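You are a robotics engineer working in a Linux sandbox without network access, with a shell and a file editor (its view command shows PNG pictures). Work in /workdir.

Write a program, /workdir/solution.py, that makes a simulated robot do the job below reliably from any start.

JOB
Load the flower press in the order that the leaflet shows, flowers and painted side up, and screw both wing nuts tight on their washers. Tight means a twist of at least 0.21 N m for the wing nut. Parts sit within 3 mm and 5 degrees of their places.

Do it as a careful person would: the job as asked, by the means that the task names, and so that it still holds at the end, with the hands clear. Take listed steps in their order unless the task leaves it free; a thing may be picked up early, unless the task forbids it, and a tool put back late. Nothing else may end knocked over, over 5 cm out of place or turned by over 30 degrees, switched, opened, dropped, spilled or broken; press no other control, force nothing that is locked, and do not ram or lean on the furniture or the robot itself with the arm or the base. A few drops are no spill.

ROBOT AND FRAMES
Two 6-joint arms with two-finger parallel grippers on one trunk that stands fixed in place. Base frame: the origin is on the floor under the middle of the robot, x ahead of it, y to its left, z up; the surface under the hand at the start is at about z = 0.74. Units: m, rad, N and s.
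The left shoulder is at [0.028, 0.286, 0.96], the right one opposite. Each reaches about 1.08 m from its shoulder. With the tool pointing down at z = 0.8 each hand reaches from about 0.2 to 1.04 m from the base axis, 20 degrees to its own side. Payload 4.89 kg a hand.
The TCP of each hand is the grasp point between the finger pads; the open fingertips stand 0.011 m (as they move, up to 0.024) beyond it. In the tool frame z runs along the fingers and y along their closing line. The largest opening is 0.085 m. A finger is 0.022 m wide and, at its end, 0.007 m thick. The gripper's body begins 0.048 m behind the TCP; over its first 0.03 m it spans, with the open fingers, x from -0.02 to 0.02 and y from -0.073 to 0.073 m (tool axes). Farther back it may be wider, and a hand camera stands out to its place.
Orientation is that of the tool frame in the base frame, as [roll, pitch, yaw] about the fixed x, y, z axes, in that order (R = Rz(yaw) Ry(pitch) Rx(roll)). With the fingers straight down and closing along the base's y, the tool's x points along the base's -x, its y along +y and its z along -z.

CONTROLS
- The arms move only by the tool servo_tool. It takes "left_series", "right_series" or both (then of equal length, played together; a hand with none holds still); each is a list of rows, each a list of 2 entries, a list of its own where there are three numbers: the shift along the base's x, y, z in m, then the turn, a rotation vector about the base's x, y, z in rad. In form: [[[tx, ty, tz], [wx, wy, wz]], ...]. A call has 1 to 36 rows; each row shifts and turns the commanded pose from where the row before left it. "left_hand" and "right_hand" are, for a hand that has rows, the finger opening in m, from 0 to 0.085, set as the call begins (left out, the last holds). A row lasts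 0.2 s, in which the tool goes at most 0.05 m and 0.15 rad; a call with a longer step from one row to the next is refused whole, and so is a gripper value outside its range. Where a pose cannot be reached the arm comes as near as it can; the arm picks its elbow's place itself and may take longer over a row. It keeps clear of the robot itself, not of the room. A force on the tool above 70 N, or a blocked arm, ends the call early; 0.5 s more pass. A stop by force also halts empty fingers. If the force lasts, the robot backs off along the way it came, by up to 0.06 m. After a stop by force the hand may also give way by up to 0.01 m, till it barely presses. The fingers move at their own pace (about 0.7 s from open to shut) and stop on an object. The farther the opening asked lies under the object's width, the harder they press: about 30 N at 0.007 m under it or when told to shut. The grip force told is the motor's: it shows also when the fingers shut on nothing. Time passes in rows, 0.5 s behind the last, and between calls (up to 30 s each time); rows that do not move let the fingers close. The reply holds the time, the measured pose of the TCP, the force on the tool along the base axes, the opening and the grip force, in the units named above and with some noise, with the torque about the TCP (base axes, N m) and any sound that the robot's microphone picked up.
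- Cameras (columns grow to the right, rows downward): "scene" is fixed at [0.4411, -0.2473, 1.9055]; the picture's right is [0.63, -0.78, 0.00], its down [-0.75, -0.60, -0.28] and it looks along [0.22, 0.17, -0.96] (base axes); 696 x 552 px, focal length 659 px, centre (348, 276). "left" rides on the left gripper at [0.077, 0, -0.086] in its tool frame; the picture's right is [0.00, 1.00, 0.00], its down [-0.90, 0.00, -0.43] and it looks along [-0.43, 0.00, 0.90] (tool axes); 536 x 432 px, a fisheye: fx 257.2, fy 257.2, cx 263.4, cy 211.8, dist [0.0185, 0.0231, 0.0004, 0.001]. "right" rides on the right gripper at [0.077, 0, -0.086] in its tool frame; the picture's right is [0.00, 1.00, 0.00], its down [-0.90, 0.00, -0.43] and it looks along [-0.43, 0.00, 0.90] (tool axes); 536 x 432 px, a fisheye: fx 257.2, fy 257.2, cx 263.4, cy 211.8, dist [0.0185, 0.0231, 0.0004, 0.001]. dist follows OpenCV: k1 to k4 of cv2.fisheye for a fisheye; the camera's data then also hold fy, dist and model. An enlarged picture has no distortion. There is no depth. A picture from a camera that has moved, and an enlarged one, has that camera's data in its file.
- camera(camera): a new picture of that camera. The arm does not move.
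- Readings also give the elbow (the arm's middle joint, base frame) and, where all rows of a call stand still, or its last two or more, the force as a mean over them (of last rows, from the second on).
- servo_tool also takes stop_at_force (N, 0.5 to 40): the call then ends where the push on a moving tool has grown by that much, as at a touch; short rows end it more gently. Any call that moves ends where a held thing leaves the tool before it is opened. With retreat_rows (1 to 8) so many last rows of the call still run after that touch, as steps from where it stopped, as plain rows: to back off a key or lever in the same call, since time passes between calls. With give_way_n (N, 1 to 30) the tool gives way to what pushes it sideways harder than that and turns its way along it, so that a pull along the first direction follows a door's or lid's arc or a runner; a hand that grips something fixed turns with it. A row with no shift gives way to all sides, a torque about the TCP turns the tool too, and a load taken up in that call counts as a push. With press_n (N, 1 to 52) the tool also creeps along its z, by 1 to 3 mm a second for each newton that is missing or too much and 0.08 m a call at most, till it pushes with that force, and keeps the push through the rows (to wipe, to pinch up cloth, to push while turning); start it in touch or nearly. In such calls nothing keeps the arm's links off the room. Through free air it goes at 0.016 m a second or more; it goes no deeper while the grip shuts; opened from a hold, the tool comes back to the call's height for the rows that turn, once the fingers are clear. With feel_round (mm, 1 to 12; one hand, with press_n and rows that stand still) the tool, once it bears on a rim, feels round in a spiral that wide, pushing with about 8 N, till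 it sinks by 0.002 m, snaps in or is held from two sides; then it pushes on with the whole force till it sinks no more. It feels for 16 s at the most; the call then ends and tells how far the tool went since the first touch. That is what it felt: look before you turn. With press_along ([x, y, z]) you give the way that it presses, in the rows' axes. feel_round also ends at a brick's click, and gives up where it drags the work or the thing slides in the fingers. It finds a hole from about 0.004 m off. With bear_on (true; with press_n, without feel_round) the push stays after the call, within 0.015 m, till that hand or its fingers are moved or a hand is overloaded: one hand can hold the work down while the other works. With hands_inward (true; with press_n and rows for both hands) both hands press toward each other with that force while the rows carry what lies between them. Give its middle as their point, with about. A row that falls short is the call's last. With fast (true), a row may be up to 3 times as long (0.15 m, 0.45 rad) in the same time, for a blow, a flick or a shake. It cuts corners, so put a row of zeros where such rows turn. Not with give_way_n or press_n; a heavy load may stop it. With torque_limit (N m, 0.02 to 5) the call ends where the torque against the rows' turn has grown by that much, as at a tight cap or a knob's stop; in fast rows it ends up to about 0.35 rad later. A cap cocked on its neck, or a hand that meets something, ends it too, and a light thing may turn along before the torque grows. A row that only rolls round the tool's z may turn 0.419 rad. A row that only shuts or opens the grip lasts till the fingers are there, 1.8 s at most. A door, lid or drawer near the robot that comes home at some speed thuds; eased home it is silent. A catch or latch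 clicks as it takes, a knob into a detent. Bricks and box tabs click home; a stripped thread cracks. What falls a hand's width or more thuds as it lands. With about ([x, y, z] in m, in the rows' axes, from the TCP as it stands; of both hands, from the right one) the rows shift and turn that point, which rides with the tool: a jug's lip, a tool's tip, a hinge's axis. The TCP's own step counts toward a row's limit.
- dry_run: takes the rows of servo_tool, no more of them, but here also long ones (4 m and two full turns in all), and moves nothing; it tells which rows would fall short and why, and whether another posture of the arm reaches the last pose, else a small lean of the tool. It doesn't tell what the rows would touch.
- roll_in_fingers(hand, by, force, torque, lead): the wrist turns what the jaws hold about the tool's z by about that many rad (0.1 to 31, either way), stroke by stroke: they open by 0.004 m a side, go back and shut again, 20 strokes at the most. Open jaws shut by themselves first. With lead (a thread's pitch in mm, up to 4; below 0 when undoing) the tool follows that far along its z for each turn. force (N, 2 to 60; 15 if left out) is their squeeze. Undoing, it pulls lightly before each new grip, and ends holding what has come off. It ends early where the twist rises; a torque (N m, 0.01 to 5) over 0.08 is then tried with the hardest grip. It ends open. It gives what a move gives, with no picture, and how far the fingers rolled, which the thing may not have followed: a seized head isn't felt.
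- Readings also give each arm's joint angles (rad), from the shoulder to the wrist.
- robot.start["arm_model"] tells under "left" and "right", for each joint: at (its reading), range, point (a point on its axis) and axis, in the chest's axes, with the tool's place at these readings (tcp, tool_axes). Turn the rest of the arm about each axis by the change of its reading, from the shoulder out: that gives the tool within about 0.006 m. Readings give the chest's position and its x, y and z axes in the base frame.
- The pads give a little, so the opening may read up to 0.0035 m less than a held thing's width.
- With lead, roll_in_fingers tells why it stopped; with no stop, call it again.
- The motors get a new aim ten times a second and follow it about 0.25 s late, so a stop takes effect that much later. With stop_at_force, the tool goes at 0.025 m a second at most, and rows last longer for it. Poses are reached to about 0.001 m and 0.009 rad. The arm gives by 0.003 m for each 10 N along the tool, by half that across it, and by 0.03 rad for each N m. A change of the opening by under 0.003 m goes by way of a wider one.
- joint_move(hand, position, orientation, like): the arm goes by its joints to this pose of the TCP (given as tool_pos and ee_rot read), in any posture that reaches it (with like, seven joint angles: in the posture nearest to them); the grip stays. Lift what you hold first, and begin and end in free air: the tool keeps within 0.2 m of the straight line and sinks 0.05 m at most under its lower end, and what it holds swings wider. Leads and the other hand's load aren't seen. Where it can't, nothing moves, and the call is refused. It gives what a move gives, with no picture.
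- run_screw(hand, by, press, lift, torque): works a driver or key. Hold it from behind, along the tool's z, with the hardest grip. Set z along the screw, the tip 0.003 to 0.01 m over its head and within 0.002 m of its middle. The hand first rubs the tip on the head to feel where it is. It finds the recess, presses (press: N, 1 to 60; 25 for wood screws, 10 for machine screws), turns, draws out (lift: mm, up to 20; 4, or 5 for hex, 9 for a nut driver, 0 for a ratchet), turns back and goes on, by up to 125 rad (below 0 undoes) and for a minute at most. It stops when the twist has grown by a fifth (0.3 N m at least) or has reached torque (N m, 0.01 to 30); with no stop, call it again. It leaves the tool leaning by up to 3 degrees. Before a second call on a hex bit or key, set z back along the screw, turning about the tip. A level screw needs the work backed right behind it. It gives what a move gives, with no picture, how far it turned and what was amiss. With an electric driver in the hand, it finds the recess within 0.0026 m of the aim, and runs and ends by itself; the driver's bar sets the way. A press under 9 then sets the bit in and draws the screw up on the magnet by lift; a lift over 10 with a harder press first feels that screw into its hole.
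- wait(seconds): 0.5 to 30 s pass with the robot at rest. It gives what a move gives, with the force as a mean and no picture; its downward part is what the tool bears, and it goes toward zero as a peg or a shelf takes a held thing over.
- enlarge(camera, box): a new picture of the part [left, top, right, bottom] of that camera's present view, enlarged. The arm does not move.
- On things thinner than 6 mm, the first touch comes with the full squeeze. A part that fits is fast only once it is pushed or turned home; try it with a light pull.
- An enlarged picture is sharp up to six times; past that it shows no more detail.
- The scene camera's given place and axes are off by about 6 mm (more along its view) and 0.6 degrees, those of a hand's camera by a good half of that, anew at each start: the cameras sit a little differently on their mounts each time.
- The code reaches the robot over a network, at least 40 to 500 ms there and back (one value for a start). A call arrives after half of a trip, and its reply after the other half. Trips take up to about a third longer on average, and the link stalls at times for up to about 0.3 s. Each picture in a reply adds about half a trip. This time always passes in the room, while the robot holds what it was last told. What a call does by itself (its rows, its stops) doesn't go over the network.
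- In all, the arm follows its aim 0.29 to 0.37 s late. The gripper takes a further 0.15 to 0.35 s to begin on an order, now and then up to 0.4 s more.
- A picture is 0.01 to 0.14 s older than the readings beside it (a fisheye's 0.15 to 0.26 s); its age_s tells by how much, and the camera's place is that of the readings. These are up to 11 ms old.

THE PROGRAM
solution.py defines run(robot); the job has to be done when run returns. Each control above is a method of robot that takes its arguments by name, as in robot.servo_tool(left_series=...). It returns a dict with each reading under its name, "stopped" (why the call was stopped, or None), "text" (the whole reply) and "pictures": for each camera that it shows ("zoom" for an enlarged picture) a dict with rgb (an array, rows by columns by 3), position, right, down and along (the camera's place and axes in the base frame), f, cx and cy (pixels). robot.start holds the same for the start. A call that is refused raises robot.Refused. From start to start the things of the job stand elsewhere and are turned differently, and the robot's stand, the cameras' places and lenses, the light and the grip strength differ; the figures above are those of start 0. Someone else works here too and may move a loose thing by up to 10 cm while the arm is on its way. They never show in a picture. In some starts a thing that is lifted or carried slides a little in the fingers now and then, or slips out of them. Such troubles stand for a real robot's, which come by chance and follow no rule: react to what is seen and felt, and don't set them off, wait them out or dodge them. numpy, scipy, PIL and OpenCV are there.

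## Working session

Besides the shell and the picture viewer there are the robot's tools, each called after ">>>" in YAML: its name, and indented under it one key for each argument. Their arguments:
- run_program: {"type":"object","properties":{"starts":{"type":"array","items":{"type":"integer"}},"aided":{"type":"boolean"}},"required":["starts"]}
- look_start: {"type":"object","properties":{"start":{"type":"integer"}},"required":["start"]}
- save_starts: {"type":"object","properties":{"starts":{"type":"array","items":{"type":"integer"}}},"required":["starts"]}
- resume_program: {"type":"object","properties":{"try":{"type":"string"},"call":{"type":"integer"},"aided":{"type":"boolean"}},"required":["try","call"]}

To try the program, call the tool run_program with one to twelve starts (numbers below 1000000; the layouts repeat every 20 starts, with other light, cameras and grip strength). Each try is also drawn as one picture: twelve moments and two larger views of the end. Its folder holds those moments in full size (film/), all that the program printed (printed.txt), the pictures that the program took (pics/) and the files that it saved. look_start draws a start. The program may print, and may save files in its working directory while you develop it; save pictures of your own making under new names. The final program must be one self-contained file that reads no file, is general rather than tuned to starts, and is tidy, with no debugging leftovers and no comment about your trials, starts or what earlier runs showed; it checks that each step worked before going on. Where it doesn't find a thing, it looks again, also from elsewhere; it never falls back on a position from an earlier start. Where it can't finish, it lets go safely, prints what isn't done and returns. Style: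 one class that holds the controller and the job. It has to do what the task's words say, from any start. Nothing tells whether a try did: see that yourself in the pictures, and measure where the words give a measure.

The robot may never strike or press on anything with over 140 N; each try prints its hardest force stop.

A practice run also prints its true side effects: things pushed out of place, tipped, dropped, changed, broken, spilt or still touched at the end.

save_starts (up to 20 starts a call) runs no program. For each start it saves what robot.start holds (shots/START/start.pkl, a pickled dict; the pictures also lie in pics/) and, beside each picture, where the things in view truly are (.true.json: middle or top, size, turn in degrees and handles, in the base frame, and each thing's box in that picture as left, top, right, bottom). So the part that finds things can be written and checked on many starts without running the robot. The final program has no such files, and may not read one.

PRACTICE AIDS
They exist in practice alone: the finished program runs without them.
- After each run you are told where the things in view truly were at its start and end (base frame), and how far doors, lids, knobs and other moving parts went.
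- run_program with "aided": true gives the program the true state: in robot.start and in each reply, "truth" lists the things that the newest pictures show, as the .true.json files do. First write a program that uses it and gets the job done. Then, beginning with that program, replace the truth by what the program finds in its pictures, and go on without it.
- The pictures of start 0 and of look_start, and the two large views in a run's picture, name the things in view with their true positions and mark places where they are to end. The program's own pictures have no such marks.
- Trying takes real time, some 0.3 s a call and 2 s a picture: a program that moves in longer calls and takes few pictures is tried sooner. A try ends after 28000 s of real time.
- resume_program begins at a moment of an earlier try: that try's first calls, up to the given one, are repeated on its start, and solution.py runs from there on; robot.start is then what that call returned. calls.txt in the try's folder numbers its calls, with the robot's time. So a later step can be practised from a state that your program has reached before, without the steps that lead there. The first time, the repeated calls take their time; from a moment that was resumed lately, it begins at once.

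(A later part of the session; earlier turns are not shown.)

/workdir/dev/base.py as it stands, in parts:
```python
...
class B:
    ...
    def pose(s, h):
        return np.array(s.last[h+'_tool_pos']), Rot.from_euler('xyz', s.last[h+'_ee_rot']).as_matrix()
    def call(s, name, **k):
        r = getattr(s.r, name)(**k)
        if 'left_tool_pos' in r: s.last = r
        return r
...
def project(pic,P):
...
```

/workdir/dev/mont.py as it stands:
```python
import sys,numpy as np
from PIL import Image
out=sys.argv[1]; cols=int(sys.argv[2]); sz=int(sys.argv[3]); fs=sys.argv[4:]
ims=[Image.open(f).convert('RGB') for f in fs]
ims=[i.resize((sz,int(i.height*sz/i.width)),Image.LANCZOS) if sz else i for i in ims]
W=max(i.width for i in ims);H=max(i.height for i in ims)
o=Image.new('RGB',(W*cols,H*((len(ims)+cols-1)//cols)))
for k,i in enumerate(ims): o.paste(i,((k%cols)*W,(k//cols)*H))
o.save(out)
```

```bash
cd /workdir/runs/003_start0; cut -c1-150 printed.txt | head -68; python3 ../../dev/mont.py /workdir/pics/m.png 3 450 pre.png pre_0.png pre_1.png held.png held_0.png held_1.png cal2.png cal2_0.png cal2_1.png
```

```text
a 2.2 [0.6014, 0.0001, 0.799] [3.14, 0.0, -3.142] [1.0, -0.6, -0.6] [-0.01, -0.01, 0.03] 0.0851 0.1 None
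w 3.4 [0.6013, 0.0002, 0.7991] [3.142, 0.0, -3.142] [0.2, 0.7, -0.9] [-0.01, 0.04, 0.01] 0.0851 0.1 None
w 6.0 [0.6012, 0.0002, 0.7991] [3.142, 0.0, -3.142] [-0.1, 0.3, -0.1] [0.01, 0.0, -0.01] 0.0851 0.1 None
x+.3 7.0 [0.6012, 0.0002, 0.7991] [3.142, 0.0, -3.142] [0.0, -0.2, -0.5] [0.01, 0.02, -0.01] 0.0851 0.0 None
x+.3 8.1 [0.6012, 0.0002, 0.7991] [3.142, 0.0, -3.142] [-0.6, 0.6, 0.2] [0.03, 0.01, -0.01] 0.0851 0.1 None
x+.3 9.1 [0.6012, 0.0002, 0.7991] [3.142, 0.0, -3.142] [-0.7, -0.5, -0.3] [0.03, 0.01, 0.0] 0.0851 0.0 None
x+.3 10.1 [0.6012, 0.0002, 0.7991] [3.142, 0.0, -3.142] [0.3, -0.5, -0.6] [-0.01, -0.01, -0.03] 0.0851 0.0 None
x-.3 11.2 [0.6012, 0.0002, 0.7991] [3.142, 0.0, -3.142] [0.3, 0.8, -0.3] [0.01, 0.02, 0.0] 0.0851 0.1 None
x-.3 12.2 [0.6005, -0.0004, 0.8001] [3.142, 0.0, -3.142] [0.2, 0.0, 0.2] [0.0, 0.0, 0.03] 0.0851 0.2 None
x-.3 13.2 [0.6005, -0.0004, 0.8001] [3.142, 0.0, -3.142] [0.1, 0.3, -0.2] [-0.03, -0.01, -0.01] 0.0851 0.1 None
x-.3 14.3 [0.5999, 0.0007, 0.8] [3.142, 0.0, -3.142] [0.0, 0.3, 0.3] [-0.03, -0.02, -0.01] 0.0851 0.2 None
y+.3 15.3 [0.5999, 0.0006, 0.7999] [3.142, 0.0, -3.142] [-0.3, -0.1, -0.4] [-0.02, 0.02, 0.0] 0.0851 0.0 None
y+.3 16.3 [0.5999, 0.0006, 0.7999] [3.142, 0.0, -3.142] [-0.4, -0.6, 0.3] [-0.01, -0.01, -0.01] 0.0851 0.0 None
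y+.3 17.4 [0.5999, 0.0006, 0.7999] [3.142, 0.0, -3.142] [-0.2, 0.2, 0.0] [0.01, -0.02, -0.01] 0.0851 0.0 None
y+.3 18.4 [0.5999, 0.0006, 0.7999] [3.142, 0.0, -3.142] [0.4, -0.7, -0.9] [0.0, -0.01, 0.01] 0.0851 0.0 None
rz 19.4 [0.5999, 0.0006, 0.7999] [3.142, 0.0, -3.142] [-0.4, 0.5, -1.0] [0.02, 0.0, -0.02] 0.0851 0.0 None
rz 20.5 [0.6006, 0.0009, 0.7992] [-3.142, 0.0, -3.133] [-0.1, 0.3, 0.7] [0.0, 0.0, 0.0] 0.0851 0.1 None
rz 21.5 [0.6004, 0.0008, 0.7994] [-3.142, 0.0, -3.133] [-0.1, -0.5, -0.4] [-0.01, 0.06, -0.01] 0.0851 0.0 None
above 24.0 [0.5998, 0.0004, 0.7689] [-3.142, 0.0, -3.133] [0.2, -0.6, 0.1] [0.0, 0.04, 0.01] 0.0851 0.0 None
touch 0.085 27.6 [0.6003, 0.0001, 0.7509] [-3.142, 0.0, -3.133] [-0.1, -0.3, 0.8] [0.01, -0.01, 0.01] 0.0851 0.3 stopped in row 15 (left hand): the fo
w 28.8 [0.6003, 0.0001, 0.7509] [-3.142, 0.0, -3.133] [1.2, 0.0, 0.4] [0.03, 0.01, -0.01] 0.0851 0.1 None
t: 27.6
left_tool_pos: [0.6003, 0.0001, 0.7509]
left_ee_rot: [-3.142, 0.0, -3.133]
left_wrist_force: [-0.1, -0.3, 0.8]
left_wrist_torque: [0.01, -0.01, 0.01]
left_width: 0.0851
left_grasp_force: 0.3
left_joint angles: [0.463, 0.757, 0.0, 1.593, 2.351, 1.571, 0.471]
left_elbow: [0.3169, 0.2807, 1.2704]
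right_tool_pos: [0.5607, -0.3125, 1.0253]
right_ee_rot: [3.141, 0.0, -3.142]
right_wrist_force: [0.5, 0.5, 0.8]
right_wrist_torque: [-0.01, 0.02, 0.01]
right_width: 0.0853
right_grasp_force: 0.0
right_joint angles: [-0.052, 0.047, 0.0, 1.827, 1.874, 1.571, -0.052]
right_elbow: [0.0808, -0.4133, 1.3848]
left joints allow a turn about the tool's z of: [3.491, -2.443]
chest position: [0.0, -0.0, 0.9601]
chest axes: [[1.0, 0.0, 0.0], [0.0, 1.0, 0.0], [0.0, 0.0, 1.0]]
stopped in row 15 (left hand): the force on the tool changed by as much as was asked; the commanded pose now lies on the row's line, as far along as t
above 32.6 [0.6001, 0.0001, 0.7697] [-3.142, 0.0, -3.133] [0.7, 0.1, 0.0] [-0.01, 0.01, 0.02] 0.0684 0.1 None
touch 0.068 35.4 [0.601, -0.0001, 0.7566] [-3.142, 0.0, -3.133] [0.7, 0.7, 0.6] [0.0, 0.03, 0.0] 0.0684 0.2 stopped in row 10 (left hand): the force o
w 36.5 [0.601, -0.0001, 0.7566] [-3.142, 0.0, -3.133] [-0.9, -0.1, 0.3] [0.02, 0.0, -0.05] 0.0684 0.0 None
above 40.6 [0.6004, 0.0008, 0.77] [-3.142, 0.0, -3.133] [0.5, -0.4, 0.5] [-0.03, 0.03, 0.0] 0.0544 0.0 None
touch 0.054 43.1 [0.6001, -0.0001, 0.7601] [-3.142, 0.0, -3.133] [-0.4, -0.3, 0.5] [0.01, -0.02, -0.01] 0.0544 0.1 stopped in row 9 (left hand): the f
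w 44.3 [0.6001, -0.0001, 0.7601] [-3.142, 0.0, -3.133] [-0.2, -0.7, 0.0] [0.0, -0.01, -0.02] 0.0544 0.2 None
above 48.2 [0.5998, -0.0001, 0.7706] [-3.142, 0.0, -3.133] [0.8, -0.7, -0.5] [0.02, 0.02, 0.03] 0.0324 0.1 None
touch 0.032 50.2 [0.6, 0.0001, 0.7632] [-3.142, 0.0, -3.133] [-0.3, -0.3, 0.6] [0.0, -0.02, -0.02] 0.0324 0.1 stopped in row 7 (left hand): the force 
w 51.4 [0.6, 0.0001, 0.7632] [-3.142, 0.0, -3.133] [0.1, 0.2, 0.5] [-0.02, -0.02, 0.03] 0.0324 0.0 None
above 55.3 [0.6003, 0.0004, 0.7702] [-3.142, 0.0, -3.133] [0.7, -0.5, 0.6] [0.02, 0.0, -0.01] 0.0184 0.1 None
touch 0.018 57.1 [0.6001, -0.0009, 0.7645] [-3.142, 0.0, -3.133] [0.1, -0.4, 0.6] [0.02, 0.01, 0.01] 0.0184 0.0 stopped in row 6 (left hand): the forc
w 58.3 [0.6001, -0.0009, 0.7645] [-3.142, 0.0, -3.133] [0.6, 1.0, 0.0] [-0.01, 0.01, -0.01] 0.0184 0.1 None
above 62.2 [0.6002, 0.0004, 0.7702] [-3.14, 0.0, -3.133] [0.1, -0.2, -0.6] [-0.03, -0.01, 0.0] 0.013 0.0 None
touch 0.013 64.2 [0.6006, 0.0002, 0.7644] [-3.142, 0.0, -3.133] [-0.7, 0.0, 0.5] [0.01, 0.0, 0.01] 0.013 0.0 stopped in row 6 (left hand): the force o
w 65.3 [0.6005, 0.0002, 0.7644] [-3.142, 0.0, -3.133] [0.2, 0.8, 0.0] [0.0, 0.0, -0.01] 0.013 0.0 None
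above 69.2 [0.6003, 0.0004, 0.7706] [-3.14, 0.0, -3.133] [0.0, -0.2, 0.2] [-0.01, 0.01, 0.0] 0.0 21.8 None
touch 0.000 71.3 [0.6003, -0.0011, 0.764] [-3.142, 0.0, -3.133] [-0.3, 0.5, 1.5] [0.0, -0.02, -0.01] 0.0 21.3 stopped in row 7 (left hand): the force 
w 72.4 [0.6003, -0.0011, 0.764] [-3.14, 0.0, -3.133] [0.0, 0.6, -1.1] [0.0, 0.01, 0.0] 0.0 21.4 None
cal 78.0 [0.7776, -0.0564, 0.86] [-3.138, 0.0, -2.496] [0.8, 0.7, -0.3] [0.02, -0.01, -0.01] 0.0852 0.1 None
cal 81.3 [0.7769, -0.0582, 0.8348] [-3.142, -0.002, -2.496] [-0.8, 0.0, 0.6] [-0.02, 0.0, 0.04] 0.0852 0.1 None
cal 86.8 [0.7776, -0.0577, 0.8596] [-3.14, 0.0, 2.274] [0.1, -0.4, 0.1] [-0.04, 0.0, -0.01] 0.0852 0.1 None
cal 90.3 [0.8329, -0.0131, 0.8621] [3.138, 0.0, 2.264] [0.6, -0.1, -0.4] [-0.02, 0.0, 0.01] 0.0852 0.0 None
cal 97.8 [0.7774, -0.0583, 0.8578] [3.142, 0.003, -1.222] [0.0, -0.8, 0.3] [0.01, 0.03, 0.0] 0.0852 0.0 None
cal 103.1 [0.753, -0.0752, 0.8601] [-3.14, 0.398, -2.489] [0.1, -1.2, -0.7] [0.02, -0.03, 0.0] 0.0852 0.1 None
cal 107.3 [0.777, -0.0567, 0.8597] [-3.141, -0.3, -2.494] [-0.5, -0.5, -0.4] [-0.01, 0.01, -0.01] 0.0852 0.0 None
down 113.9 [0.7267, 0.1036, 0.7776] [-3.136, -0.001, 3.086] [-0.8, 0.8, 0.8] [0.0, -0.02, 0.0] 0.0683 0.1 None
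```

View /workdir/pics/m.png

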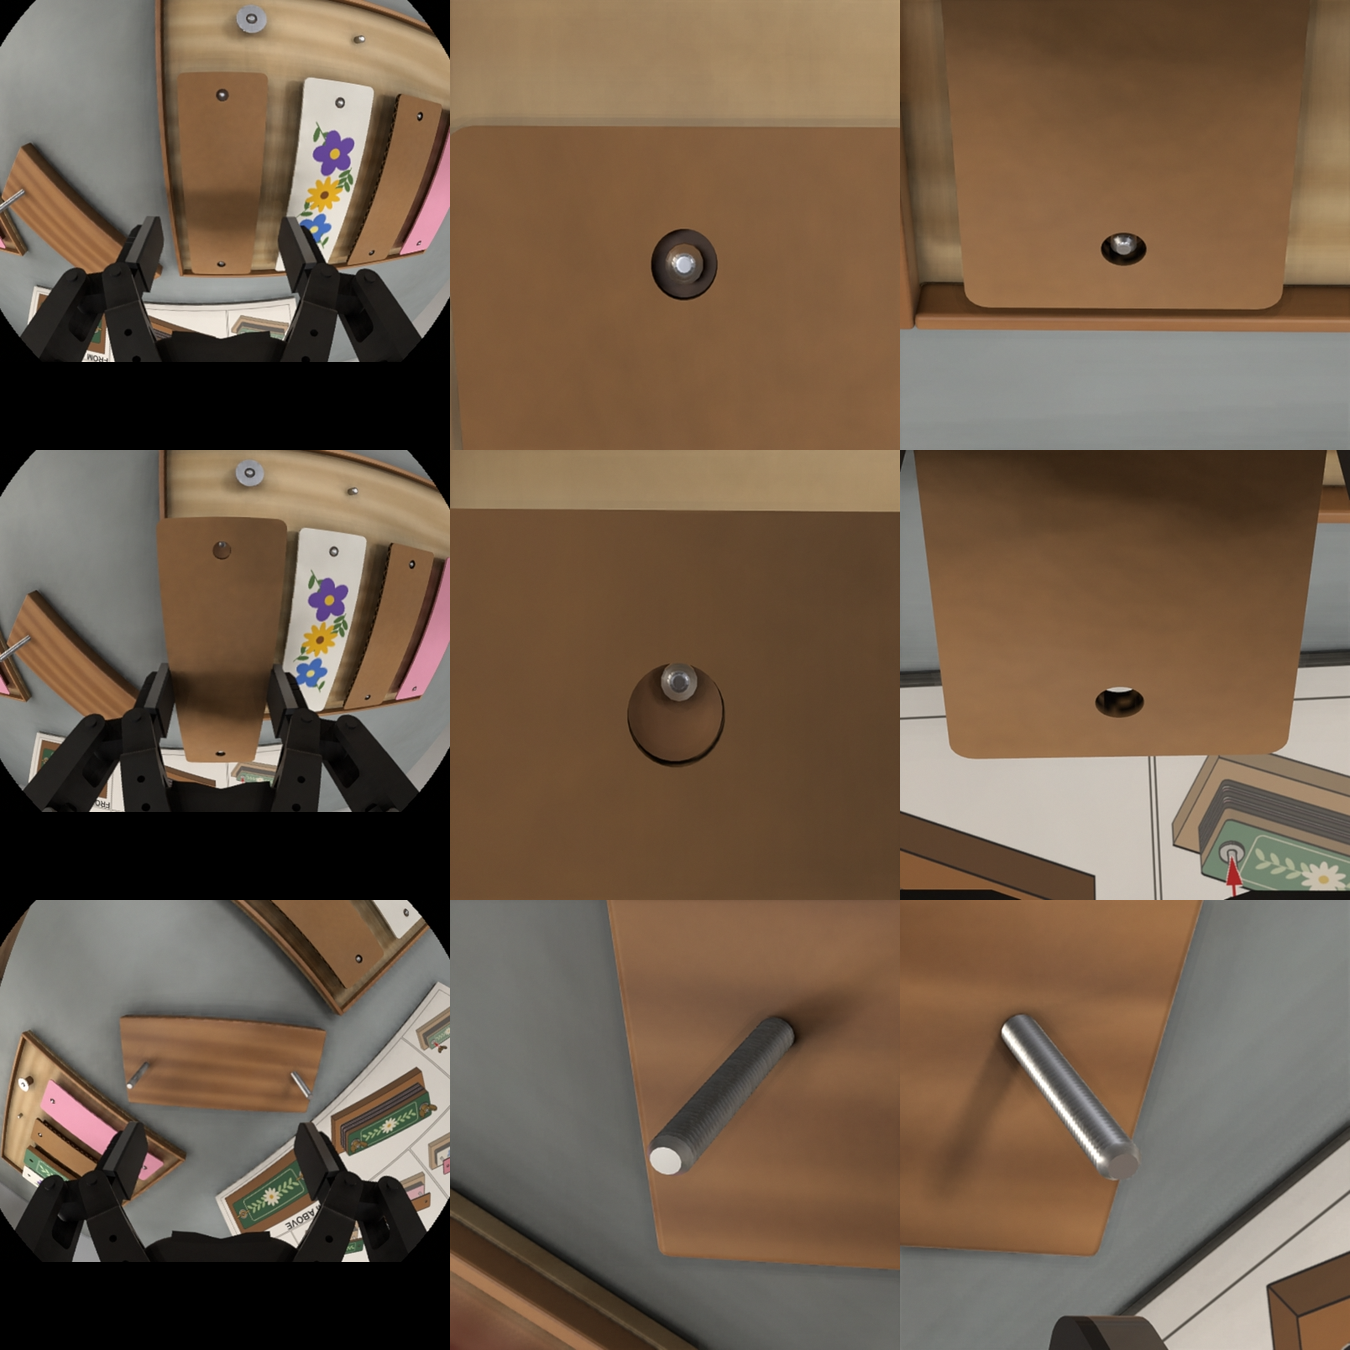

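```bash
cd /workdir; cat > dev/e3.py <<'EOF'
def run(robot):
    b=B(robot); h='left'; log=[]
    cmd=np.zeros(6)
    def rel(d,w=(0,0,0),n=1,still=0,tag='',**k):
        rows=[[(np.array(d)/n).tolist(),(np.array(w)/n).tolist()]]*n+[[[0,0,0],[0,0,0]]]*still
        r=b.call('servo_tool',**{h+'_series':rows},**k)
        cmd[:]+=np.r_[d,w]
        log.append((tag,cmd.copy(),r[h+'_tool_pos'],r[h+'_ee_rot'],r[h+'_joint angles'],r['t']))
    p0,R0=b.pose(h); cmd[:3]=p0
    rel(np.array([0.65,0.0,0.86])-p0,n=8,tag='go')
    for i in range(16): rel([0,0.0003,0],tag='y+')
    for i in range(16): rel([0,-0.0003,0],tag='y-')
    for i in range(10): rel([0,0,0],[0,0,0.002],tag='r+')
    for i in range(10): rel([0,0,0],[0,0,-0.002],tag='r-')
    rng=np.random.default_rng(0)
    for i in range(8):
        d=np.r_[rng.normal(size=2)*0.01,0.01]; w=np.array([0,0,rng.normal()*0.05])
        rel(d,w,n=2,tag='out'); rel(-d,-w,n=2,tag='back')
    pickle.dump(log,open('log.pkl','wb'))
    for t,c,p,e,q,tt in log:
        print(t,np.round((np.array(p)-c[:3])*1000,1),round(c[5],3),e,q)
    print(time.time())
EOF
cat dev/base.py dev/e3.py > solution.py
```

```text
(no output)
```

>>> run_program:
  starts: [0,1,2]
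  aided: true

```text
start 0: the program ran to its end; ended at 76 s after 69 calls; force stops 0; side effects: none; picture: runs/004_start0/film.png
truly, at the start (base frame, m): flower press base middle [0.777, -0.057, 0.77], turned 37.0 degrees; corrugated spacer middle [0.726, 0.104, 0.764], turned -3.0 degrees; flower blotter middle [0.73, 0.182, 0.763], turned -3.0 degrees; pink blotter middle [0.719, -0.217, 0.763], turned -2.0 degrees; corrugated spacer middle [0.716, -0.295, 0.764], turned -2.0 degrees; flower blotter middle [0.709, -0.451, 0.763], turned -2.0 degrees; pink blotter middle [0.739, 0.338, 0.763], turned -3.0 degrees; corrugated spacer middle [0.735, 0.26, 0.764], turned -3.0 degrees; press top board middle [0.713, -0.373, 0.767], turned -2.0 degrees; washer middle [0.609, 0.128, 0.762], turned -93.0 degrees; washer middle [0.6, -0.229, 0.762], turned -92.0 degrees; wing nut middle [0.741, 0.455, 0.749], turned -106.0 degrees; wing nut middle [0.768, -0.568, 0.749], turned -155.0 degrees; blotter tray middle [0.711, 0.222, 0.753], turned -93.0 degrees; spacer tray middle [0.692, -0.333, 0.753], turned -92.0 degrees; flower press leaflet middle [1.0, -0.016, 0.873], turned -88.0 degrees
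truly, at the end (base frame, m): flower press base middle [0.777, -0.057, 0.77], turned 37.0 degrees; corrugated spacer middle [0.726, 0.104, 0.764], turned -3.0 degrees; flower blotter middle [0.73, 0.182, 0.763], turned -3.0 degrees; pink blotter middle [0.719, -0.217, 0.763], turned -2.0 degrees; corrugated spacer middle [0.716, -0.295, 0.764], turned -2.0 degrees; flower blotter middle [0.709, -0.451, 0.763], turned -2.0 degrees; pink blotter middle [0.739, 0.338, 0.763], turned -3.0 degrees; corrugated spacer middle [0.735, 0.26, 0.764], turned -3.0 degrees; press top board middle [0.713, -0.373, 0.767], turned -2.0 degrees; washer middle [0.609, 0.128, 0.762], turned -93.0 degrees; washer middle [0.6, -0.229, 0.762], turned -92.0 degrees; wing nut middle [0.741, 0.455, 0.749], turned -106.0 degrees; wing nut middle [0.768, -0.568, 0.749], turned -155.0 degrees; blotter tray middle [0.711, 0.222, 0.753], turned -93.0 degrees; spacer tray middle [0.692, -0.333, 0.753], turned -92.0 degrees; flower press leaflet middle [1.0, -0.016, 0.873], turned -88.0 degrees
89, 2.07, 1.571, 0.449]
r- [-0.1  0.1  0.7] 0.018 [3.142, 0.0, -3.124] [0.433, 0.681, 0.0, 1.389, 2.07, 1.571, 0.45]
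r- [-0.1  0.1  0.6] 0.016 [3.142, 0.0, -3.124] [0.433, 0.681, 0.0, 1.389, 2.07, 1.571, 0.45]
r- [-0.1  0.1  0.7] 0.014 [3.142, 0.0, -3.124] [0.433, 0.681, 0.0, 1.389, 2.07, 1.571, 0.45]
r- [-0.1  0.1  0.7] 0.012 [3.142, 0.0, -3.133] [0.433, 0.681, 0.0, 1.389, 2.07, 1.571, 0.442]
r- [-0.1  0.1  0.7] 0.01 [3.142, 0.0, -3.133] [0.433, 0.681, 0.0, 1.389, 2.07, 1.571, 0.442]
r- [-0.1  0.1  0.7] 0.008 [3.142, 0.0, -3.133] [0.433, 0.681, 0.0, 1.389, 2.07, 1.571, 0.442]
r- [-0.1  0.1  0.7] 0.006 [3.142, 0.0, -3.133] [0.433, 0.681, 0.0, 1.389, 2.07, 1.571, 0.442]
r- [-0.1  0.1  0.7] 0.004 [3.142, 0.0, -3.133] [0.433, 0.681, 0.0, 1.389, 2.07, 1.571, 0.442]
r- [-0.1  0.1  0.7] 0.002 [-3.141, 0.0, 3.141] [0.433, 0.681, 0.0, 1.389, 2.07, 1.571, 0.433]
r- [-0.1  0.1  0.7] 0.0 [-3.141, 0.0, 3.141] [0.433, 0.681, 0.0, 1.389, 2.07, 1.571, 0.433]
out [ 0.3 -0.4  0.6] 0.032 [3.142, 0.0, -3.108] [0.435, 0.674, 0.0, 1.372, 2.047, 1.571, 0.466]
back [ 0.4 -0.5  0.9] 0.0 [-3.14, 0.002, -3.142] [0.433, 0.681, 0.0, 1.388, 2.07, 1.571, 0.431]
out [ 0.6 -0.5  0.3] 0.018 [-3.14, 0.002, -3.128] [0.438, 0.681, 0.0, 1.363, 2.044, 1.571, 0.454]
back [0.5 0.3 0.7] 0.0 [-3.14, 0.002, 3.141] [0.431, 0.681, 0.0, 1.389, 2.072, 1.571, 0.431]
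out [-0.1  0.7  0.4] -0.035 [-3.14, 0.002, 3.107] [0.412, 0.679, 0.0, 1.365, 2.046, 1.569, 0.377]
back [0.5 1.1 0.1] 0.0 [-3.142, 0.002, 3.141] [0.431, 0.681, 0.0, 1.393, 2.073, 1.571, 0.431]
out [-0.4  0.8  0.5] 0.002 [-3.14, 0.002, 3.141] [0.447, 0.653, 0.0, 1.41, 2.065, 1.571, 0.449]
back [-0.1  0.1  1. ] 0.0 [-3.14, 0.0, 3.141] [0.433, 0.679, 0.0, 1.391, 2.072, 1.569, 0.433]
out [0.3 0.7 0. ] -0.062 [-3.14, 0.0, 3.082] [0.449, 0.632, 0.0, 1.447, 2.08, 1.571, 0.389]
back [-0.8 -0.1 -0.1] 0.0 [-3.14, -0.002, 3.14] [0.433, 0.681, 0.0, 1.391, 2.072, 1.569, 0.431]
out [-1.3  0.4 -0.3] -0.016 [-3.14, 0.002, 3.126] [0.443, 0.661, 0.0, 1.398, 2.061, 1.571, 0.428]
back [-0.1  1.   0.2] 0.0 [-3.14, 0.0, -3.138] [0.431, 0.679, 0.0, 1.393, 2.073, 1.569, 0.433]
out [0.3 0.8 0.9] -0.006 [-3.14, 0.0, 3.135] [0.415, 0.663, 0.0, 1.391, 2.056, 1.569, 0.408]
back [-0.4 -0.2  0.9] 0.0 [-3.141, 0.0, -3.14] [0.433, 0.679, 0.0, 1.391, 2.07, 1.571, 0.435]
out [-0.6  0.1 -0.2] 0.018 [3.141, 0.0, -3.122] [0.433, 0.702, 0.0, 1.325, 2.026, 1.571, 0.452]
back [ 1.6 -0.7  1. ] 0.0 [-3.14, 0.0, -3.14] [0.433, 0.682, 0.0, 1.384, 2.068, 1.571, 0.433]
1797918264.3126857

start 1: the program ran to its end; ended at 100 s after 69 calls; force stops 0; side effects: none; picture: runs/004_start1/film.png
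truly, at the start (base frame, m): flower press base middle [0.622, -0.094, 0.77], turned 161.0 degrees; corrugated spacer middle [0.655, 0.136, 0.764], turned 20.0 degrees; flower blotter middle [0.628, 0.209, 0.763], turned 20.0 degrees; pink blotter middle [0.661, -0.268, 0.763], turned -15.0 degrees; corrugated spacer middle [0.641, -0.344, 0.764], turned -15.0 degrees; flower blotter middle [0.601, -0.494, 0.763], turned -15.0 degrees; pink blotter middle [0.575, 0.356, 0.763], turned 20.0 degrees; corrugated spacer middle [0.602, 0.283, 0.764], turned 20.0 degrees; press top board middle [0.621, -0.419, 0.766], turned -15.0 degrees; washer middle [0.539, 0.112, 0.762], turned -70.0 degrees; washer middle [0.543, -0.254, 0.762], turned -105.0 degrees; wing nut middle [0.484, 0.238, 0.757], turned 89.0 degrees; wing nut middle [0.481, -0.444, 0.757], turned 147.0 degrees; blotter tray middle [0.594, 0.239, 0.753], turned -70.0 degrees; spacer tray middle [0.61, -0.376, 0.753], turned -105.0 degrees; flower press leaflet middle [0.909, -0.164, 0.873], turned -84.0 degrees
truly, at the end (base frame, m): flower press base middle [0.622, -0.094, 0.77], turned 161.0 degrees; corrugated spacer middle [0.655, 0.136, 0.764], turned 20.0 degrees; flower blotter middle [0.628, 0.209, 0.763], turned 20.0 degrees; pink blotter middle [0.661, -0.268, 0.763], turned -15.0 degrees; corrugated spacer middle [0.641, -0.344, 0.764], turned -15.0 degrees; flower blotter middle [0.601, -0.494, 0.763], turned -15.0 degrees; pink blotter middle [0.575, 0.356, 0.763], turned 20.0 degrees; corrugated spacer middle [0.602, 0.283, 0.764], turned 20.0 degrees; press top board middle [0.621, -0.419, 0.766], turned -15.0 degrees; washer middle [0.539, 0.112, 0.762], turned -70.0 degrees; washer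 middle [0.543, -0.254, 0.762], turned -105.0 degrees; wing nut middle [0.484, 0.238, 0.757], turned 89.0 degrees; wing nut middle [0.481, -0.444, 0.757], turned 147.0 degrees; blotter tray middle [0.594, 0.239, 0.753], turned -70.0 degrees; flower press leaflet middle [0.909, -0.164, 0.873], turned -84.0 degrees; spacer tray middle [0.61, -0.376, 0.753], turned -105.0 degrees
 0.45]
r- [-0.9  0.4  0.4] 0.018 [3.142, 0.0, -3.124] [0.433, 0.679, 0.0, 1.393, 2.072, 1.571, 0.45]
r- [-0.9  0.4  0.4] 0.016 [3.142, 0.0, -3.124] [0.433, 0.679, 0.0, 1.393, 2.072, 1.571, 0.45]
r- [-0.4 -0.5  0.5] 0.014 [3.142, 0.0, -3.124] [0.433, 0.681, 0.0, 1.389, 2.07, 1.571, 0.45]
r- [-0.4 -0.4  0.5] 0.012 [-3.142, 0.0, -3.133] [0.433, 0.681, 0.0, 1.389, 2.07, 1.571, 0.442]
r- [-0.4 -0.4  0.5] 0.01 [-3.142, 0.0, -3.133] [0.433, 0.681, 0.0, 1.389, 2.07, 1.571, 0.442]
r- [-0.4 -0.4  0.5] 0.008 [-3.142, 0.0, -3.133] [0.433, 0.681, 0.0, 1.389, 2.07, 1.571, 0.442]
r- [-0.4 -0.4  0.5] 0.006 [-3.142, 0.0, -3.133] [0.433, 0.681, 0.0, 1.389, 2.07, 1.571, 0.442]
r- [-0.4 -0.4  0.5] 0.004 [-3.142, 0.0, -3.133] [0.433, 0.681, 0.0, 1.389, 2.07, 1.571, 0.442]
r- [ 0.3 -0.1 -0.1] 0.002 [-3.142, 0.0, -3.141] [0.433, 0.682, 0.0, 1.389, 2.072, 1.571, 0.433]
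r- [ 0.2 -0.1  0. ] 0.0 [-3.142, 0.0, -3.141] [0.433, 0.682, 0.0, 1.389, 2.072, 1.571, 0.433]
out [ 0.  -0.7 -1. ] 0.032 [3.141, 0.0, -3.109] [0.435, 0.675, 0.0, 1.374, 2.049, 1.571, 0.466]
back [ 0.5  0.2 -0.5] 0.0 [-3.141, 0.0, 3.142] [0.431, 0.682, 0.0, 1.389, 2.072, 1.571, 0.431]
out [ 0.9  0.2 -1.5] 0.018 [3.141, 0.002, -3.123] [0.438, 0.682, 0.0, 1.365, 2.047, 1.571, 0.457]
back [ 0.7  0.1 -0.7] 0.0 [-3.14, 0.001, 3.141] [0.431, 0.682, 0.0, 1.389, 2.073, 1.571, 0.431]
out [-0.2 -0.1 -0.8] -0.035 [-3.14, 0.002, 3.109] [0.414, 0.681, 0.0, 1.363, 2.047, 1.569, 0.38]
back [0.6 0.2 0.1] 0.0 [-3.14, 0.002, 3.141] [0.431, 0.681, 0.0, 1.391, 2.073, 1.571, 0.431]
out [ 0.1  0.1 -1. ] 0.002 [-3.14, 0.002, 3.141] [0.449, 0.656, 0.0, 1.41, 2.068, 1.571, 0.447]
back [-0.5 -1.   0. ] 0.0 [-3.14, 0.002, 3.141] [0.435, 0.681, 0.0, 1.391, 2.073, 1.571, 0.433]
out [-0.6 -0.7  0.3] -0.062 [-3.14, 0.002, 3.08] [0.45, 0.632, 0.0, 1.449, 2.082, 1.571, 0.389]
back [ 0.6 -0.4  1.1] 0.0 [-3.14, 0.0, 3.138] [0.433, 0.681, 0.0, 1.388, 2.068, 1.569, 0.429]
out [-1.   0.2  0.3] -0.016 [3.141, 0.001, 3.13] [0.443, 0.661, 0.0, 1.395, 2.058, 1.571, 0.431]
back [-0.4  0.8  0.3] 0.0 [-3.14, 0.0, 3.138] [0.431, 0.679, 0.0, 1.393, 2.073, 1.569, 0.428]
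out [0.1 0.8 0.9] -0.006 [-3.14, 0.002, 3.138] [0.415, 0.661, 0.0, 1.393, 2.056, 1.569, 0.412]
back [-0.7  0.6  0.8] 0.0 [3.142, 0.002, 3.138] [0.433, 0.679, 0.0, 1.393, 2.073, 1.571, 0.428]
out [-1.4 -1.1 -0.3] 0.018 [-3.141, 0.0, -3.124] [0.435, 0.703, 0.0, 1.325, 2.028, 1.571, 0.452]
back [-1.4  0.8  1.2] 0.0 [-3.14, 0.0, 3.14] [0.433, 0.677, 0.0, 1.396, 2.073, 1.571, 0.431]
1797918286.0934694

start 2: the program ran to its end; ended at 65 s after 69 calls; force stops 0; side effects: none; picture: runs/004_start2/film.png
truly, at the start (base frame, m): flower press base middle [0.606, -0.1, 0.77], turned -168.0 degrees; corrugated spacer middle [0.654, 0.082, 0.764], turned -8.0 degrees; flower blotter middle [0.665, 0.159, 0.763], turned -8.0 degrees; pink blotter middle [0.674, -0.305, 0.763], turned -1.0 degrees; corrugated spacer middle [0.673, -0.383, 0.764], turned -1.0 degrees; flower blotter middle [0.671, -0.539, 0.763], turned -1.0 degrees; pink blotter middle [0.687, 0.313, 0.763], turned -8.0 degrees; corrugated spacer middle [0.676, 0.236, 0.764], turned -8.0 degrees; press top board middle [0.672, -0.461, 0.767], turned -1.0 degrees; washer middle [0.54, 0.115, 0.762], turned -98.0 degrees; washer middle [0.556, -0.32, 0.762], turned -91.0 degrees; wing nut middle [0.456, -0.016, 0.749], turned -22.0 degrees; wing nut middle [0.739, -0.221, 0.749], turned -142.0 degrees; blotter tray middle [0.649, 0.201, 0.753], turned -98.0 degrees; spacer tray middle [0.651, -0.422, 0.753], turned -91.0 degrees; flower press leaflet middle [0.931, -0.153, 0.873], turned -97.0 degrees
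truly, at the end (base frame, m): flower press base middle [0.606, -0.1, 0.77], turned -168.0 degrees; corrugated spacer middle [0.654, 0.082, 0.764], turned -8.0 degrees; flower blotter middle [0.665, 0.159, 0.763], turned -8.0 degrees; pink blotter middle [0.674, -0.305, 0.763], turned -1.0 degrees; corrugated spacer middle [0.673, -0.383, 0.764], turned -1.0 degrees; flower blotter middle [0.671, -0.539, 0.763], turned -1.0 degrees; pink blotter middle [0.687, 0.313, 0.763], turned -8.0 degrees; corrugated spacer middle [0.676, 0.236, 0.764], turned -8.0 degrees; press top board middle [0.672, -0.461, 0.767], turned -1.0 degrees; washer middle [0.54, 0.115, 0.762], turned -98.0 degrees; washer middle [0.556, -0.32, 0.762], turned -91.0 degrees; wing nut middle [0.456, -0.016, 0.749], turned -22.0 degrees; wing nut middle [0.739, -0.221, 0.749], turned -142.0 degrees; blotter tray middle [0.649, 0.201, 0.753], turned -98.0 degrees; flower press leaflet middle [0.931, -0.153, 0.873], turned -97.0 degrees; spacer tray middle [0.651, -0.422, 0.753], turned -91.0 degrees
45]
r- [ 0.8 -0.3  0.5] 0.018 [3.142, 0.0, -3.124] [0.433, 0.682, 0.0, 1.386, 2.068, 1.571, 0.45]
r- [ 0.8 -0.3  0.6] 0.016 [3.142, 0.0, -3.124] [0.433, 0.682, 0.0, 1.386, 2.068, 1.571, 0.45]
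r- [ 0.8 -0.3  0.6] 0.014 [3.142, 0.0, -3.124] [0.433, 0.682, 0.0, 1.386, 2.068, 1.571, 0.45]
r- [-0.2  0.7  0.5] 0.012 [3.142, 0.0, -3.133] [0.431, 0.679, 0.0, 1.391, 2.072, 1.571, 0.44]
r- [-0.2  0.7  0.4] 0.01 [3.142, 0.0, -3.133] [0.431, 0.681, 0.0, 1.391, 2.07, 1.571, 0.44]
r- [-0.3 -0.4  0.8] 0.008 [3.142, 0.0, -3.133] [0.433, 0.681, 0.0, 1.389, 2.07, 1.571, 0.442]
r- [-0.3 -0.3  0.8] 0.006 [3.142, 0.0, -3.133] [0.433, 0.681, 0.0, 1.389, 2.07, 1.571, 0.442]
r- [-0.3 -0.3  0.8] 0.004 [3.142, 0.0, -3.133] [0.433, 0.681, 0.0, 1.389, 2.07, 1.571, 0.442]
r- [-0.3 -0.3  0.8] 0.002 [-3.141, 0.0, -3.142] [0.433, 0.681, 0.0, 1.389, 2.07, 1.571, 0.433]
r- [-0.3 -0.3  0.8] 0.0 [-3.141, 0.0, -3.142] [0.433, 0.681, 0.0, 1.389, 2.07, 1.571, 0.433]
out [-1.2 -0.2 -0.7] 0.032 [3.142, 0.0, -3.112] [0.435, 0.672, 0.0, 1.377, 2.051, 1.571, 0.464]
back [-0.5  0.4  0. ] 0.0 [3.141, 0.0, -3.141] [0.433, 0.679, 0.0, 1.393, 2.073, 1.571, 0.433]
out [-1.3 -0.9  0.1] 0.018 [-3.142, 0.0, -3.121] [0.44, 0.677, 0.0, 1.368, 2.047, 1.571, 0.461]
back [-0.6 -0.2 -0.1] 0.0 [-3.14, 0.002, 3.141] [0.433, 0.681, 0.0, 1.393, 2.073, 1.571, 0.433]
out [-0.5  0.1  0. ] -0.035 [-3.14, 0.002, 3.107] [0.414, 0.681, 0.0, 1.363, 2.046, 1.571, 0.379]
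back [-0.6  0.8 -0.4] 0.0 [3.142, 0.002, 3.142] [0.431, 0.681, 0.0, 1.395, 2.075, 1.571, 0.433]
out [0.3 0.6 0.3] 0.002 [3.142, 0.002, 3.142] [0.447, 0.654, 0.0, 1.407, 2.065, 1.571, 0.449]
back [-0.4  0.9  0.5] 0.0 [-3.14, 0.0, 3.142] [0.431, 0.679, 0.0, 1.393, 2.073, 1.571, 0.431]
out [-0.7  0.5  0. ] -0.062 [-3.14, 0.002, 3.077] [0.449, 0.63, 0.0, 1.452, 2.084, 1.571, 0.384]
back [-0.4 -0.6 -0.4] 0.0 [-3.141, 0.0, 3.142] [0.433, 0.682, 0.0, 1.389, 2.072, 1.571, 0.435]
out [-0.6 -1.5  0.8] -0.016 [3.142, 0.002, 3.13] [0.447, 0.663, 0.0, 1.391, 2.056, 1.571, 0.435]
back [-1.2 -0.4  0.9] 0.0 [-3.14, 0.002, -3.142] [0.433, 0.679, 0.0, 1.393, 2.073, 1.571, 0.435]
out [-0.9 -0.6  0.7] -0.006 [-3.14, 0.002, 3.133] [0.417, 0.661, 0.0, 1.395, 2.058, 1.569, 0.408]
back [-1.1 -0.5  0.2] 0.0 [3.142, 0.002, 3.141] [0.435, 0.681, 0.0, 1.393, 2.075, 1.571, 0.435]
out [-0.7 -0.  -1. ] 0.018 [-3.14, 0.002, -3.122] [0.433, 0.702, 0.0, 1.328, 2.032, 1.571, 0.452]
back [-0.4 -0.3  0.4] 0.0 [-3.14, 0.002, 3.138] [0.433, 0.681, 0.0, 1.391, 2.073, 1.571, 0.429]
1797918260.6080854
```

```bash
cd /workdir; ls runs; cat runs/004_start0/printed.txt; tail -qn1 runs/00[456]*/printed.txt
```

```text
002_start0
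003_start0
004_start0
004_start1
004_start2
go [ 0.3 -0.9 -0.4] 0.0 [3.14, 0.0, -3.142] [0.433, 0.684, 0.0, 1.386, 2.07, 1.571, 0.433]
y+ [ 0.3 -1.  -0.4] 0.0 [3.142, 0.0, -3.142] [0.433, 0.684, 0.0, 1.388, 2.072, 1.571, 0.433]
y+ [-0.3 -0.4 -0.6] 0.0 [3.142, 0.0, -3.142] [0.433, 0.681, 0.0, 1.391, 2.073, 1.571, 0.433]
y+ [-0.4 -0.7 -0.7] 0.0 [3.142, 0.0, -3.142] [0.433, 0.681, 0.0, 1.391, 2.073, 1.571, 0.433]
y+ [-0.4 -1.  -0.6] 0.0 [3.142, 0.0, -3.142] [0.433, 0.681, 0.0, 1.391, 2.073, 1.571, 0.433]
y+ [-0.2  0.  -0.5] 0.0 [3.142, 0.0, -3.142] [0.431, 0.679, 0.0, 1.395, 2.073, 1.571, 0.431]
y+ [-0.1 -0.1  0.7] 0.0 [3.142, 0.0, -3.142] [0.431, 0.679, 0.0, 1.393, 2.072, 1.571, 0.431]
y+ [-0.4  0.2  0.8] 0.0 [3.142, 0.0, -3.142] [0.429, 0.677, 0.0, 1.396, 2.073, 1.571, 0.429]
y+ [-0.4 -0.3  0.7] 0.0 [3.142, 0.0, -3.142] [0.429, 0.677, 0.0, 1.396, 2.073, 1.571, 0.429]
y+ [-0.4 -0.6  0.7] 0.0 [3.142, 0.0, -3.142] [0.429, 0.677, 0.0, 1.396, 2.073, 1.571, 0.429]
y+ [-0.2  0.5  0.6] 0.0 [3.142, 0.0, -3.142] [0.428, 0.675, 0.0, 1.398, 2.073, 1.571, 0.428]
y+ [-0.2  0.2  0.6] 0.0 [3.142, 0.0, -3.142] [0.428, 0.675, 0.0, 1.398, 2.073, 1.571, 0.428]
y+ [-0.1 -0.1  0.6] 0.0 [3.142, 0.0, -3.142] [0.428, 0.675, 0.0, 1.398, 2.073, 1.571, 0.428]
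y+ [-0.1 -0.4  0.6] 0.0 [3.142, 0.0, -3.142] [0.428, 0.675, 0.0, 1.398, 2.073, 1.571, 0.428]
y+ [ 0.4  0.1 -0.5] 0.0 [3.142, 0.0, -3.142] [0.428, 0.677, 0.0, 1.398, 2.075, 1.571, 0.428]
y+ [ 0.3 -0.2 -0.5] 0.0 [3.142, 0.0, -3.142] [0.428, 0.677, 0.0, 1.398, 2.075, 1.571, 0.428]
y+ [-0.3  0.  -0.6] 0.0 [3.142, 0.0, -3.142] [0.426, 0.675, 0.0, 1.401, 2.077, 1.571, 0.426]
y- [-0.3  0.3 -0.4] 0.0 [3.142, 0.0, -3.142] [0.426, 0.675, 0.0, 1.401, 2.077, 1.571, 0.426]
y- [ 0.3 -0.1 -0.2] 0.0 [3.142, 0.0, -3.142] [0.428, 0.677, 0.0, 1.398, 2.075, 1.571, 0.428]
y- [-0.6 -0.3 -0.4] 0.0 [3.142, 0.0, -3.142] [0.428, 0.677, 0.0, 1.4, 2.077, 1.571, 0.428]
y- [ 0.3 -0.7 -0.1] 0.0 [3.142, 0.0, -3.142] [0.429, 0.679, 0.0, 1.396, 2.073, 1.571, 0.429]
y- [ 0.2 -0.2  0. ] 0.0 [3.142, 0.0, -3.142] [0.429, 0.677, 0.0, 1.396, 2.075, 1.571, 0.429]
y- [ 0.2  0.1 -0.1] 0.0 [3.142, 0.0, -3.142] [0.429, 0.679, 0.0, 1.396, 2.075, 1.571, 0.429]
y- [ 0.2  0.4 -0.1] 0.0 [3.142, 0.0, -3.142] [0.429, 0.679, 0.0, 1.396, 2.075, 1.571, 0.429]
y- [-0.7  0.2 -0.3] 0.0 [3.142, 0.0, -3.142] [0.429, 0.677, 0.0, 1.398, 2.075, 1.571, 0.429]
y- [-0.8  0.4 -0.2] 0.0 [3.142, 0.0, -3.142] [0.429, 0.677, 0.0, 1.398, 2.075, 1.571, 0.429]
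y- [-0.8  0.7 -0.3] 0.0 [3.142, 0.0, -3.142] [0.429, 0.677, 0.0, 1.398, 2.075, 1.571, 0.429]
y- [ 0.   0.1 -0.1] 0.0 [3.142, 0.0, -3.142] [0.431, 0.679, 0.0, 1.393, 2.073, 1.571, 0.431]
y- [-0.1  0.4 -0.1] 0.0 [3.142, 0.0, -3.142] [0.431, 0.679, 0.0, 1.393, 2.073, 1.571, 0.431]
y- [ 0.5 -0.   0.9] 0.0 [3.142, 0.0, -3.142] [0.431, 0.681, 0.0, 1.389, 2.07, 1.571, 0.431]
y- [0.5 0.3 0.9] 0.0 [3.142, 0.0, -3.142] [0.431, 0.681, 0.0, 1.389, 2.07, 1.571, 0.431]
y- [0.5 0.6 0.9] 0.0 [3.142, 0.0, -3.142] [0.431, 0.681, 0.0, 1.389, 2.07, 1.571, 0.431]
y- [0.5 0.9 0.9] 0.0 [3.142, 0.0, -3.142] [0.431, 0.681, 0.0, 1.389, 2.07, 1.571, 0.431]
r+ [ 0.6  0.7 -0.2] 0.002 [3.142, 0.0, -3.142] [0.431, 0.682, 0.0, 1.389, 2.072, 1.571, 0.431]
r+ [-0.3  0.2 -0.1] 0.004 [3.142, 0.0, -3.142] [0.433, 0.681, 0.0, 1.391, 2.072, 1.571, 0.433]
r+ [-0.2  0.1  1. ] 0.006 [3.141, 0.0, -3.133] [0.433, 0.681, 0.0, 1.389, 2.07, 1.571, 0.442]
r+ [-0.1  0.1  0.8] 0.008 [3.141, 0.0, -3.133] [0.433, 0.681, 0.0, 1.391, 2.07, 1.571, 0.442]
r+ [-0.1  0.1  0.8] 0.01 [3.141, 0.0, -3.133] [0.433, 0.681, 0.0, 1.391, 2.07, 1.571, 0.442]
r+ [-0.1  0.1  0.8] 0.012 [3.141, 0.0, -3.133] [0.433, 0.681, 0.0, 1.389, 2.07, 1.571, 0.442]
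r+ [0.7 1.  0.8] 0.014 [3.141, 0.0, -3.133] [0.431, 0.681, 0.0, 1.389, 2.07, 1.571, 0.44]
r+ [0.7 1.  0.8] 0.016 [3.142, 0.0, -3.124] [0.431, 0.681, 0.0, 1.389, 2.07, 1.571, 0.449]
r+ [0.7 1.  0.8] 0.018 [3.142, 0.0, -3.124] [0.431, 0.681, 0.0, 1.389, 2.07, 1.571, 0.449]
r+ [0.7 1.  0.8] 0.02 [3.142, 0.0, -3.124] [0.431, 0.681, 0.0, 1.389, 2.07, 1.571, 0.449]
r- [-0.1  0.1  0.7] 0.018 [3.142, 0.0, -3.124] [0.433, 0.681, 0.0, 1.389, 2.07, 1.571, 0.45]
r- [-0.1  0.1  0.6] 0.016 [3.142, 0.0, -3.124] [0.433, 0.681, 0.0, 1.389, 2.07, 1.571, 0.45]
r- [-0.1  0.1  0.7] 0.014 [3.142, 0.0, -3.124] [0.433, 0.681, 0.0, 1.389, 2.07, 1.571, 0.45]
r- [-0.1  0.1  0.7] 0.012 [3.142, 0.0, -3.133] [0.433, 0.681, 0.0, 1.389, 2.07, 1.571, 0.442]
r- [-0.1  0.1  0.7] 0.01 [3.142, 0.0, -3.133] [0.433, 0.681, 0.0, 1.389, 2.07, 1.571, 0.442]
r- [-0.1  0.1  0.7] 0.008 [3.142, 0.0, -3.133] [0.433, 0.681, 0.0, 1.389, 2.07, 1.571, 0.442]
r- [-0.1  0.1  0.7] 0.006 [3.142, 0.0, -3.133] [0.433, 0.681, 0.0, 1.389, 2.07, 1.571, 0.442]
r- [-0.1  0.1  0.7] 0.004 [3.142, 0.0, -3.133] [0.433, 0.681, 0.0, 1.389, 2.07, 1.571, 0.442]
r- [-0.1  0.1  0.7] 0.002 [-3.141, 0.0, 3.141] [0.433, 0.681, 0.0, 1.389, 2.07, 1.571, 0.433]
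r- [-0.1  0.1  0.7] 0.0 [-3.141, 0.0, 3.141] [0.433, 0.681, 0.0, 1.389, 2.07, 1.571, 0.433]
out [ 0.3 -0.4  0.6] 0.032 [3.142, 0.0, -3.108] [0.435, 0.674, 0.0, 1.372, 2.047, 1.571, 0.466]
back [ 0.4 -0.5  0.9] 0.0 [-3.14, 0.002, -3.142] [0.433, 0.681, 0.0, 1.388, 2.07, 1.571, 0.431]
out [ 0.6 -0.5  0.3] 0.018 [-3.14, 0.002, -3.128] [0.438, 0.681, 0.0, 1.363, 2.044, 1.571, 0.454]
back [0.5 0.3 0.7] 0.0 [-3.14, 0.002, 3.141] [0.431, 0.681, 0.0, 1.389, 2.072, 1.571, 0.431]
out [-0.1  0.7  0.4] -0.035 [-3.14, 0.002, 3.107] [0.412, 0.679, 0.0, 1.365, 2.046, 1.569, 0.377]
back [0.5 1.1 0.1] 0.0 [-3.142, 0.002, 3.141] [0.431, 0.681, 0.0, 1.393, 2.073, 1.571, 0.431]
out [-0.4  0.8  0.5] 0.002 [-3.14, 0.002, 3.141] [0.447, 0.653, 0.0, 1.41, 2.065, 1.571, 0.449]
back [-0.1  0.1  1. ] 0.0 [-3.14, 0.0, 3.141] [0.433, 0.679, 0.0, 1.391, 2.072, 1.569, 0.433]
out [0.3 0.7 0. ] -0.062 [-3.14, 0.0, 3.082] [0.449, 0.632, 0.0, 1.447, 2.08, 1.571, 0.389]
back [-0.8 -0.1 -0.1] 0.0 [-3.14, -0.002, 3.14] [0.433, 0.681, 0.0, 1.391, 2.072, 1.569, 0.431]
out [-1.3  0.4 -0.3] -0.016 [-3.14, 0.002, 3.126] [0.443, 0.661, 0.0, 1.398, 2.061, 1.571, 0.428]
back [-0.1  1.   0.2] 0.0 [-3.14, 0.0, -3.138] [0.431, 0.679, 0.0, 1.393, 2.073, 1.569, 0.433]
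out [0.3 0.8 0.9] -0.006 [-3.14, 0.0, 3.135] [0.415, 0.663, 0.0, 1.391, 2.056, 1.569, 0.408]
back [-0.4 -0.2  0.9] 0.0 [-3.141, 0.0, -3.14] [0.433, 0.679, 0.0, 1.391, 2.07, 1.571, 0.435]
out [-0.6  0.1 -0.2] 0.018 [3.141, 0.0, -3.122] [0.433, 0.702, 0.0, 1.325, 2.026, 1.571, 0.452]
back [ 1.6 -0.7  1. ] 0.0 [-3.14, 0.0, -3.14] [0.433, 0.682, 0.0, 1.384, 2.068, 1.571, 0.433]
1797918264.3126857
1797918264.3126857
1797918286.0934694
1797918260.6080854
```

```bash
cd /workdir
cat > dev/col.py <<'EOF'
import sys; sys.path.insert(0,'dev')
from base import *
import json, collections
def feat(rgb):
    l=np.log(rgb.astype(np.float32)+6)
    return np.dstack([l.mean(2), l[...,0]-l[...,1], l[...,1]-l[...,2]])
D=collections.defaultdict(list)
for i in range(20):
    s=pickle.load(open(f'shots/{i}/start.pkl','rb'))
    for c in ('left','right'):
        p=s['pictures'][c]; F=feat(cv2.GaussianBlur(p['rgb'],(0,0),0.7))
        m=(np.abs(F[...,1])<0.15)&(np.abs(F[...,2])<0.15)&(F[...,0]>4.3); m[260:]=0; m[:,:120]=0; m[:,-120:]=0
        T=np.median(F[m],0); D['table'].append(T)
        for t in json.load(open(f'shots/{i}/pics/000_{c}.true.json'))['things']:
            a=np.radians(t['yaw']); R=np.array([[np.cos(a),-np.sin(a)],[np.sin(a),np.cos(a)]]); n=t['name']
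            if 'leaflet' in n: continue
            z=t['foot_top_z'][1]; w=np.array(t['size'][:2])/2*0.7; off=np.zeros(2)
            if 'base' in n: z=0.758
            if 'tray' in n: z=0.748; w=np.array([0.12,0.015]); off=np.array([0,-0.09])
            if 'nut' in n: z-=0.009; w=np.array([0.005,0.005])
            g=np.stack(np.meshgrid(np.linspace(-1,1,15),np.linspace(-1,1,9)),-1).reshape(-1,2)*w+off
            P=np.c_[g@R.T+t['centre'][:2],np.full(len(g),z)]
            uv=project(p,P).round().astype(int)
            if uv[:,0].min()<60 or uv[:,0].max()>470 or uv[:,1].min()<0 or uv[:,1].max()>260: continue
            v=F[uv[:,1],uv[:,0]]-T
            D[n].append(np.median(v,0) if 'nut' not in n else v[np.argmax(v[:,2])])
np.set_printoptions(precision=2,suppress=True)
for n,v in D.items():
    v=np.array(v); print(f'{n:20s}',len(v),v.min(0),np.median(v,0),v.max(0))
EOF
python3 dev/col.py
```

```text
table                40 [ 4.82 -0.08 -0.02] [ 5.02 -0.01  0.02] [5.19 0.04 0.07]
corrugated spacer    40 [-0.29  0.27  0.34] [-0.2   0.3   0.36] [-0.03  0.32  0.37]
flower blotter       24 [ 0.2  -0.01 -0.02] [0.32 0.03 0.02] [0.45 0.05 0.04]
pink blotter         24 [ 0.14  0.31 -0.15] [ 0.22  0.39 -0.14] [ 0.37  0.41 -0.13]
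washer               42 [-0.28 -0.01 -0.04] [0.21 0.05 0.01] [0.54 0.16 0.22]
wing nut             52 [-1.82  0.06  0.2 ] [-0.9   0.28  0.96] [0.14 0.47 1.47]
blotter tray         19 [0.08 0.15 0.22] [0.14 0.17 0.23] [0.22 0.18 0.25]
spacer tray          18 [-0.07  0.18  0.24] [0.07 0.19 0.28] [0.2 0.2 0.3]
flower press base    25 [-0.31  0.27  0.24] [-0.2   0.32  0.35] [0.04 0.35 0.38]
press top board      10 [-0.34 -0.3   0.21] [-0.24 -0.27  0.23] [-0.08 -0.25  0.25]
```

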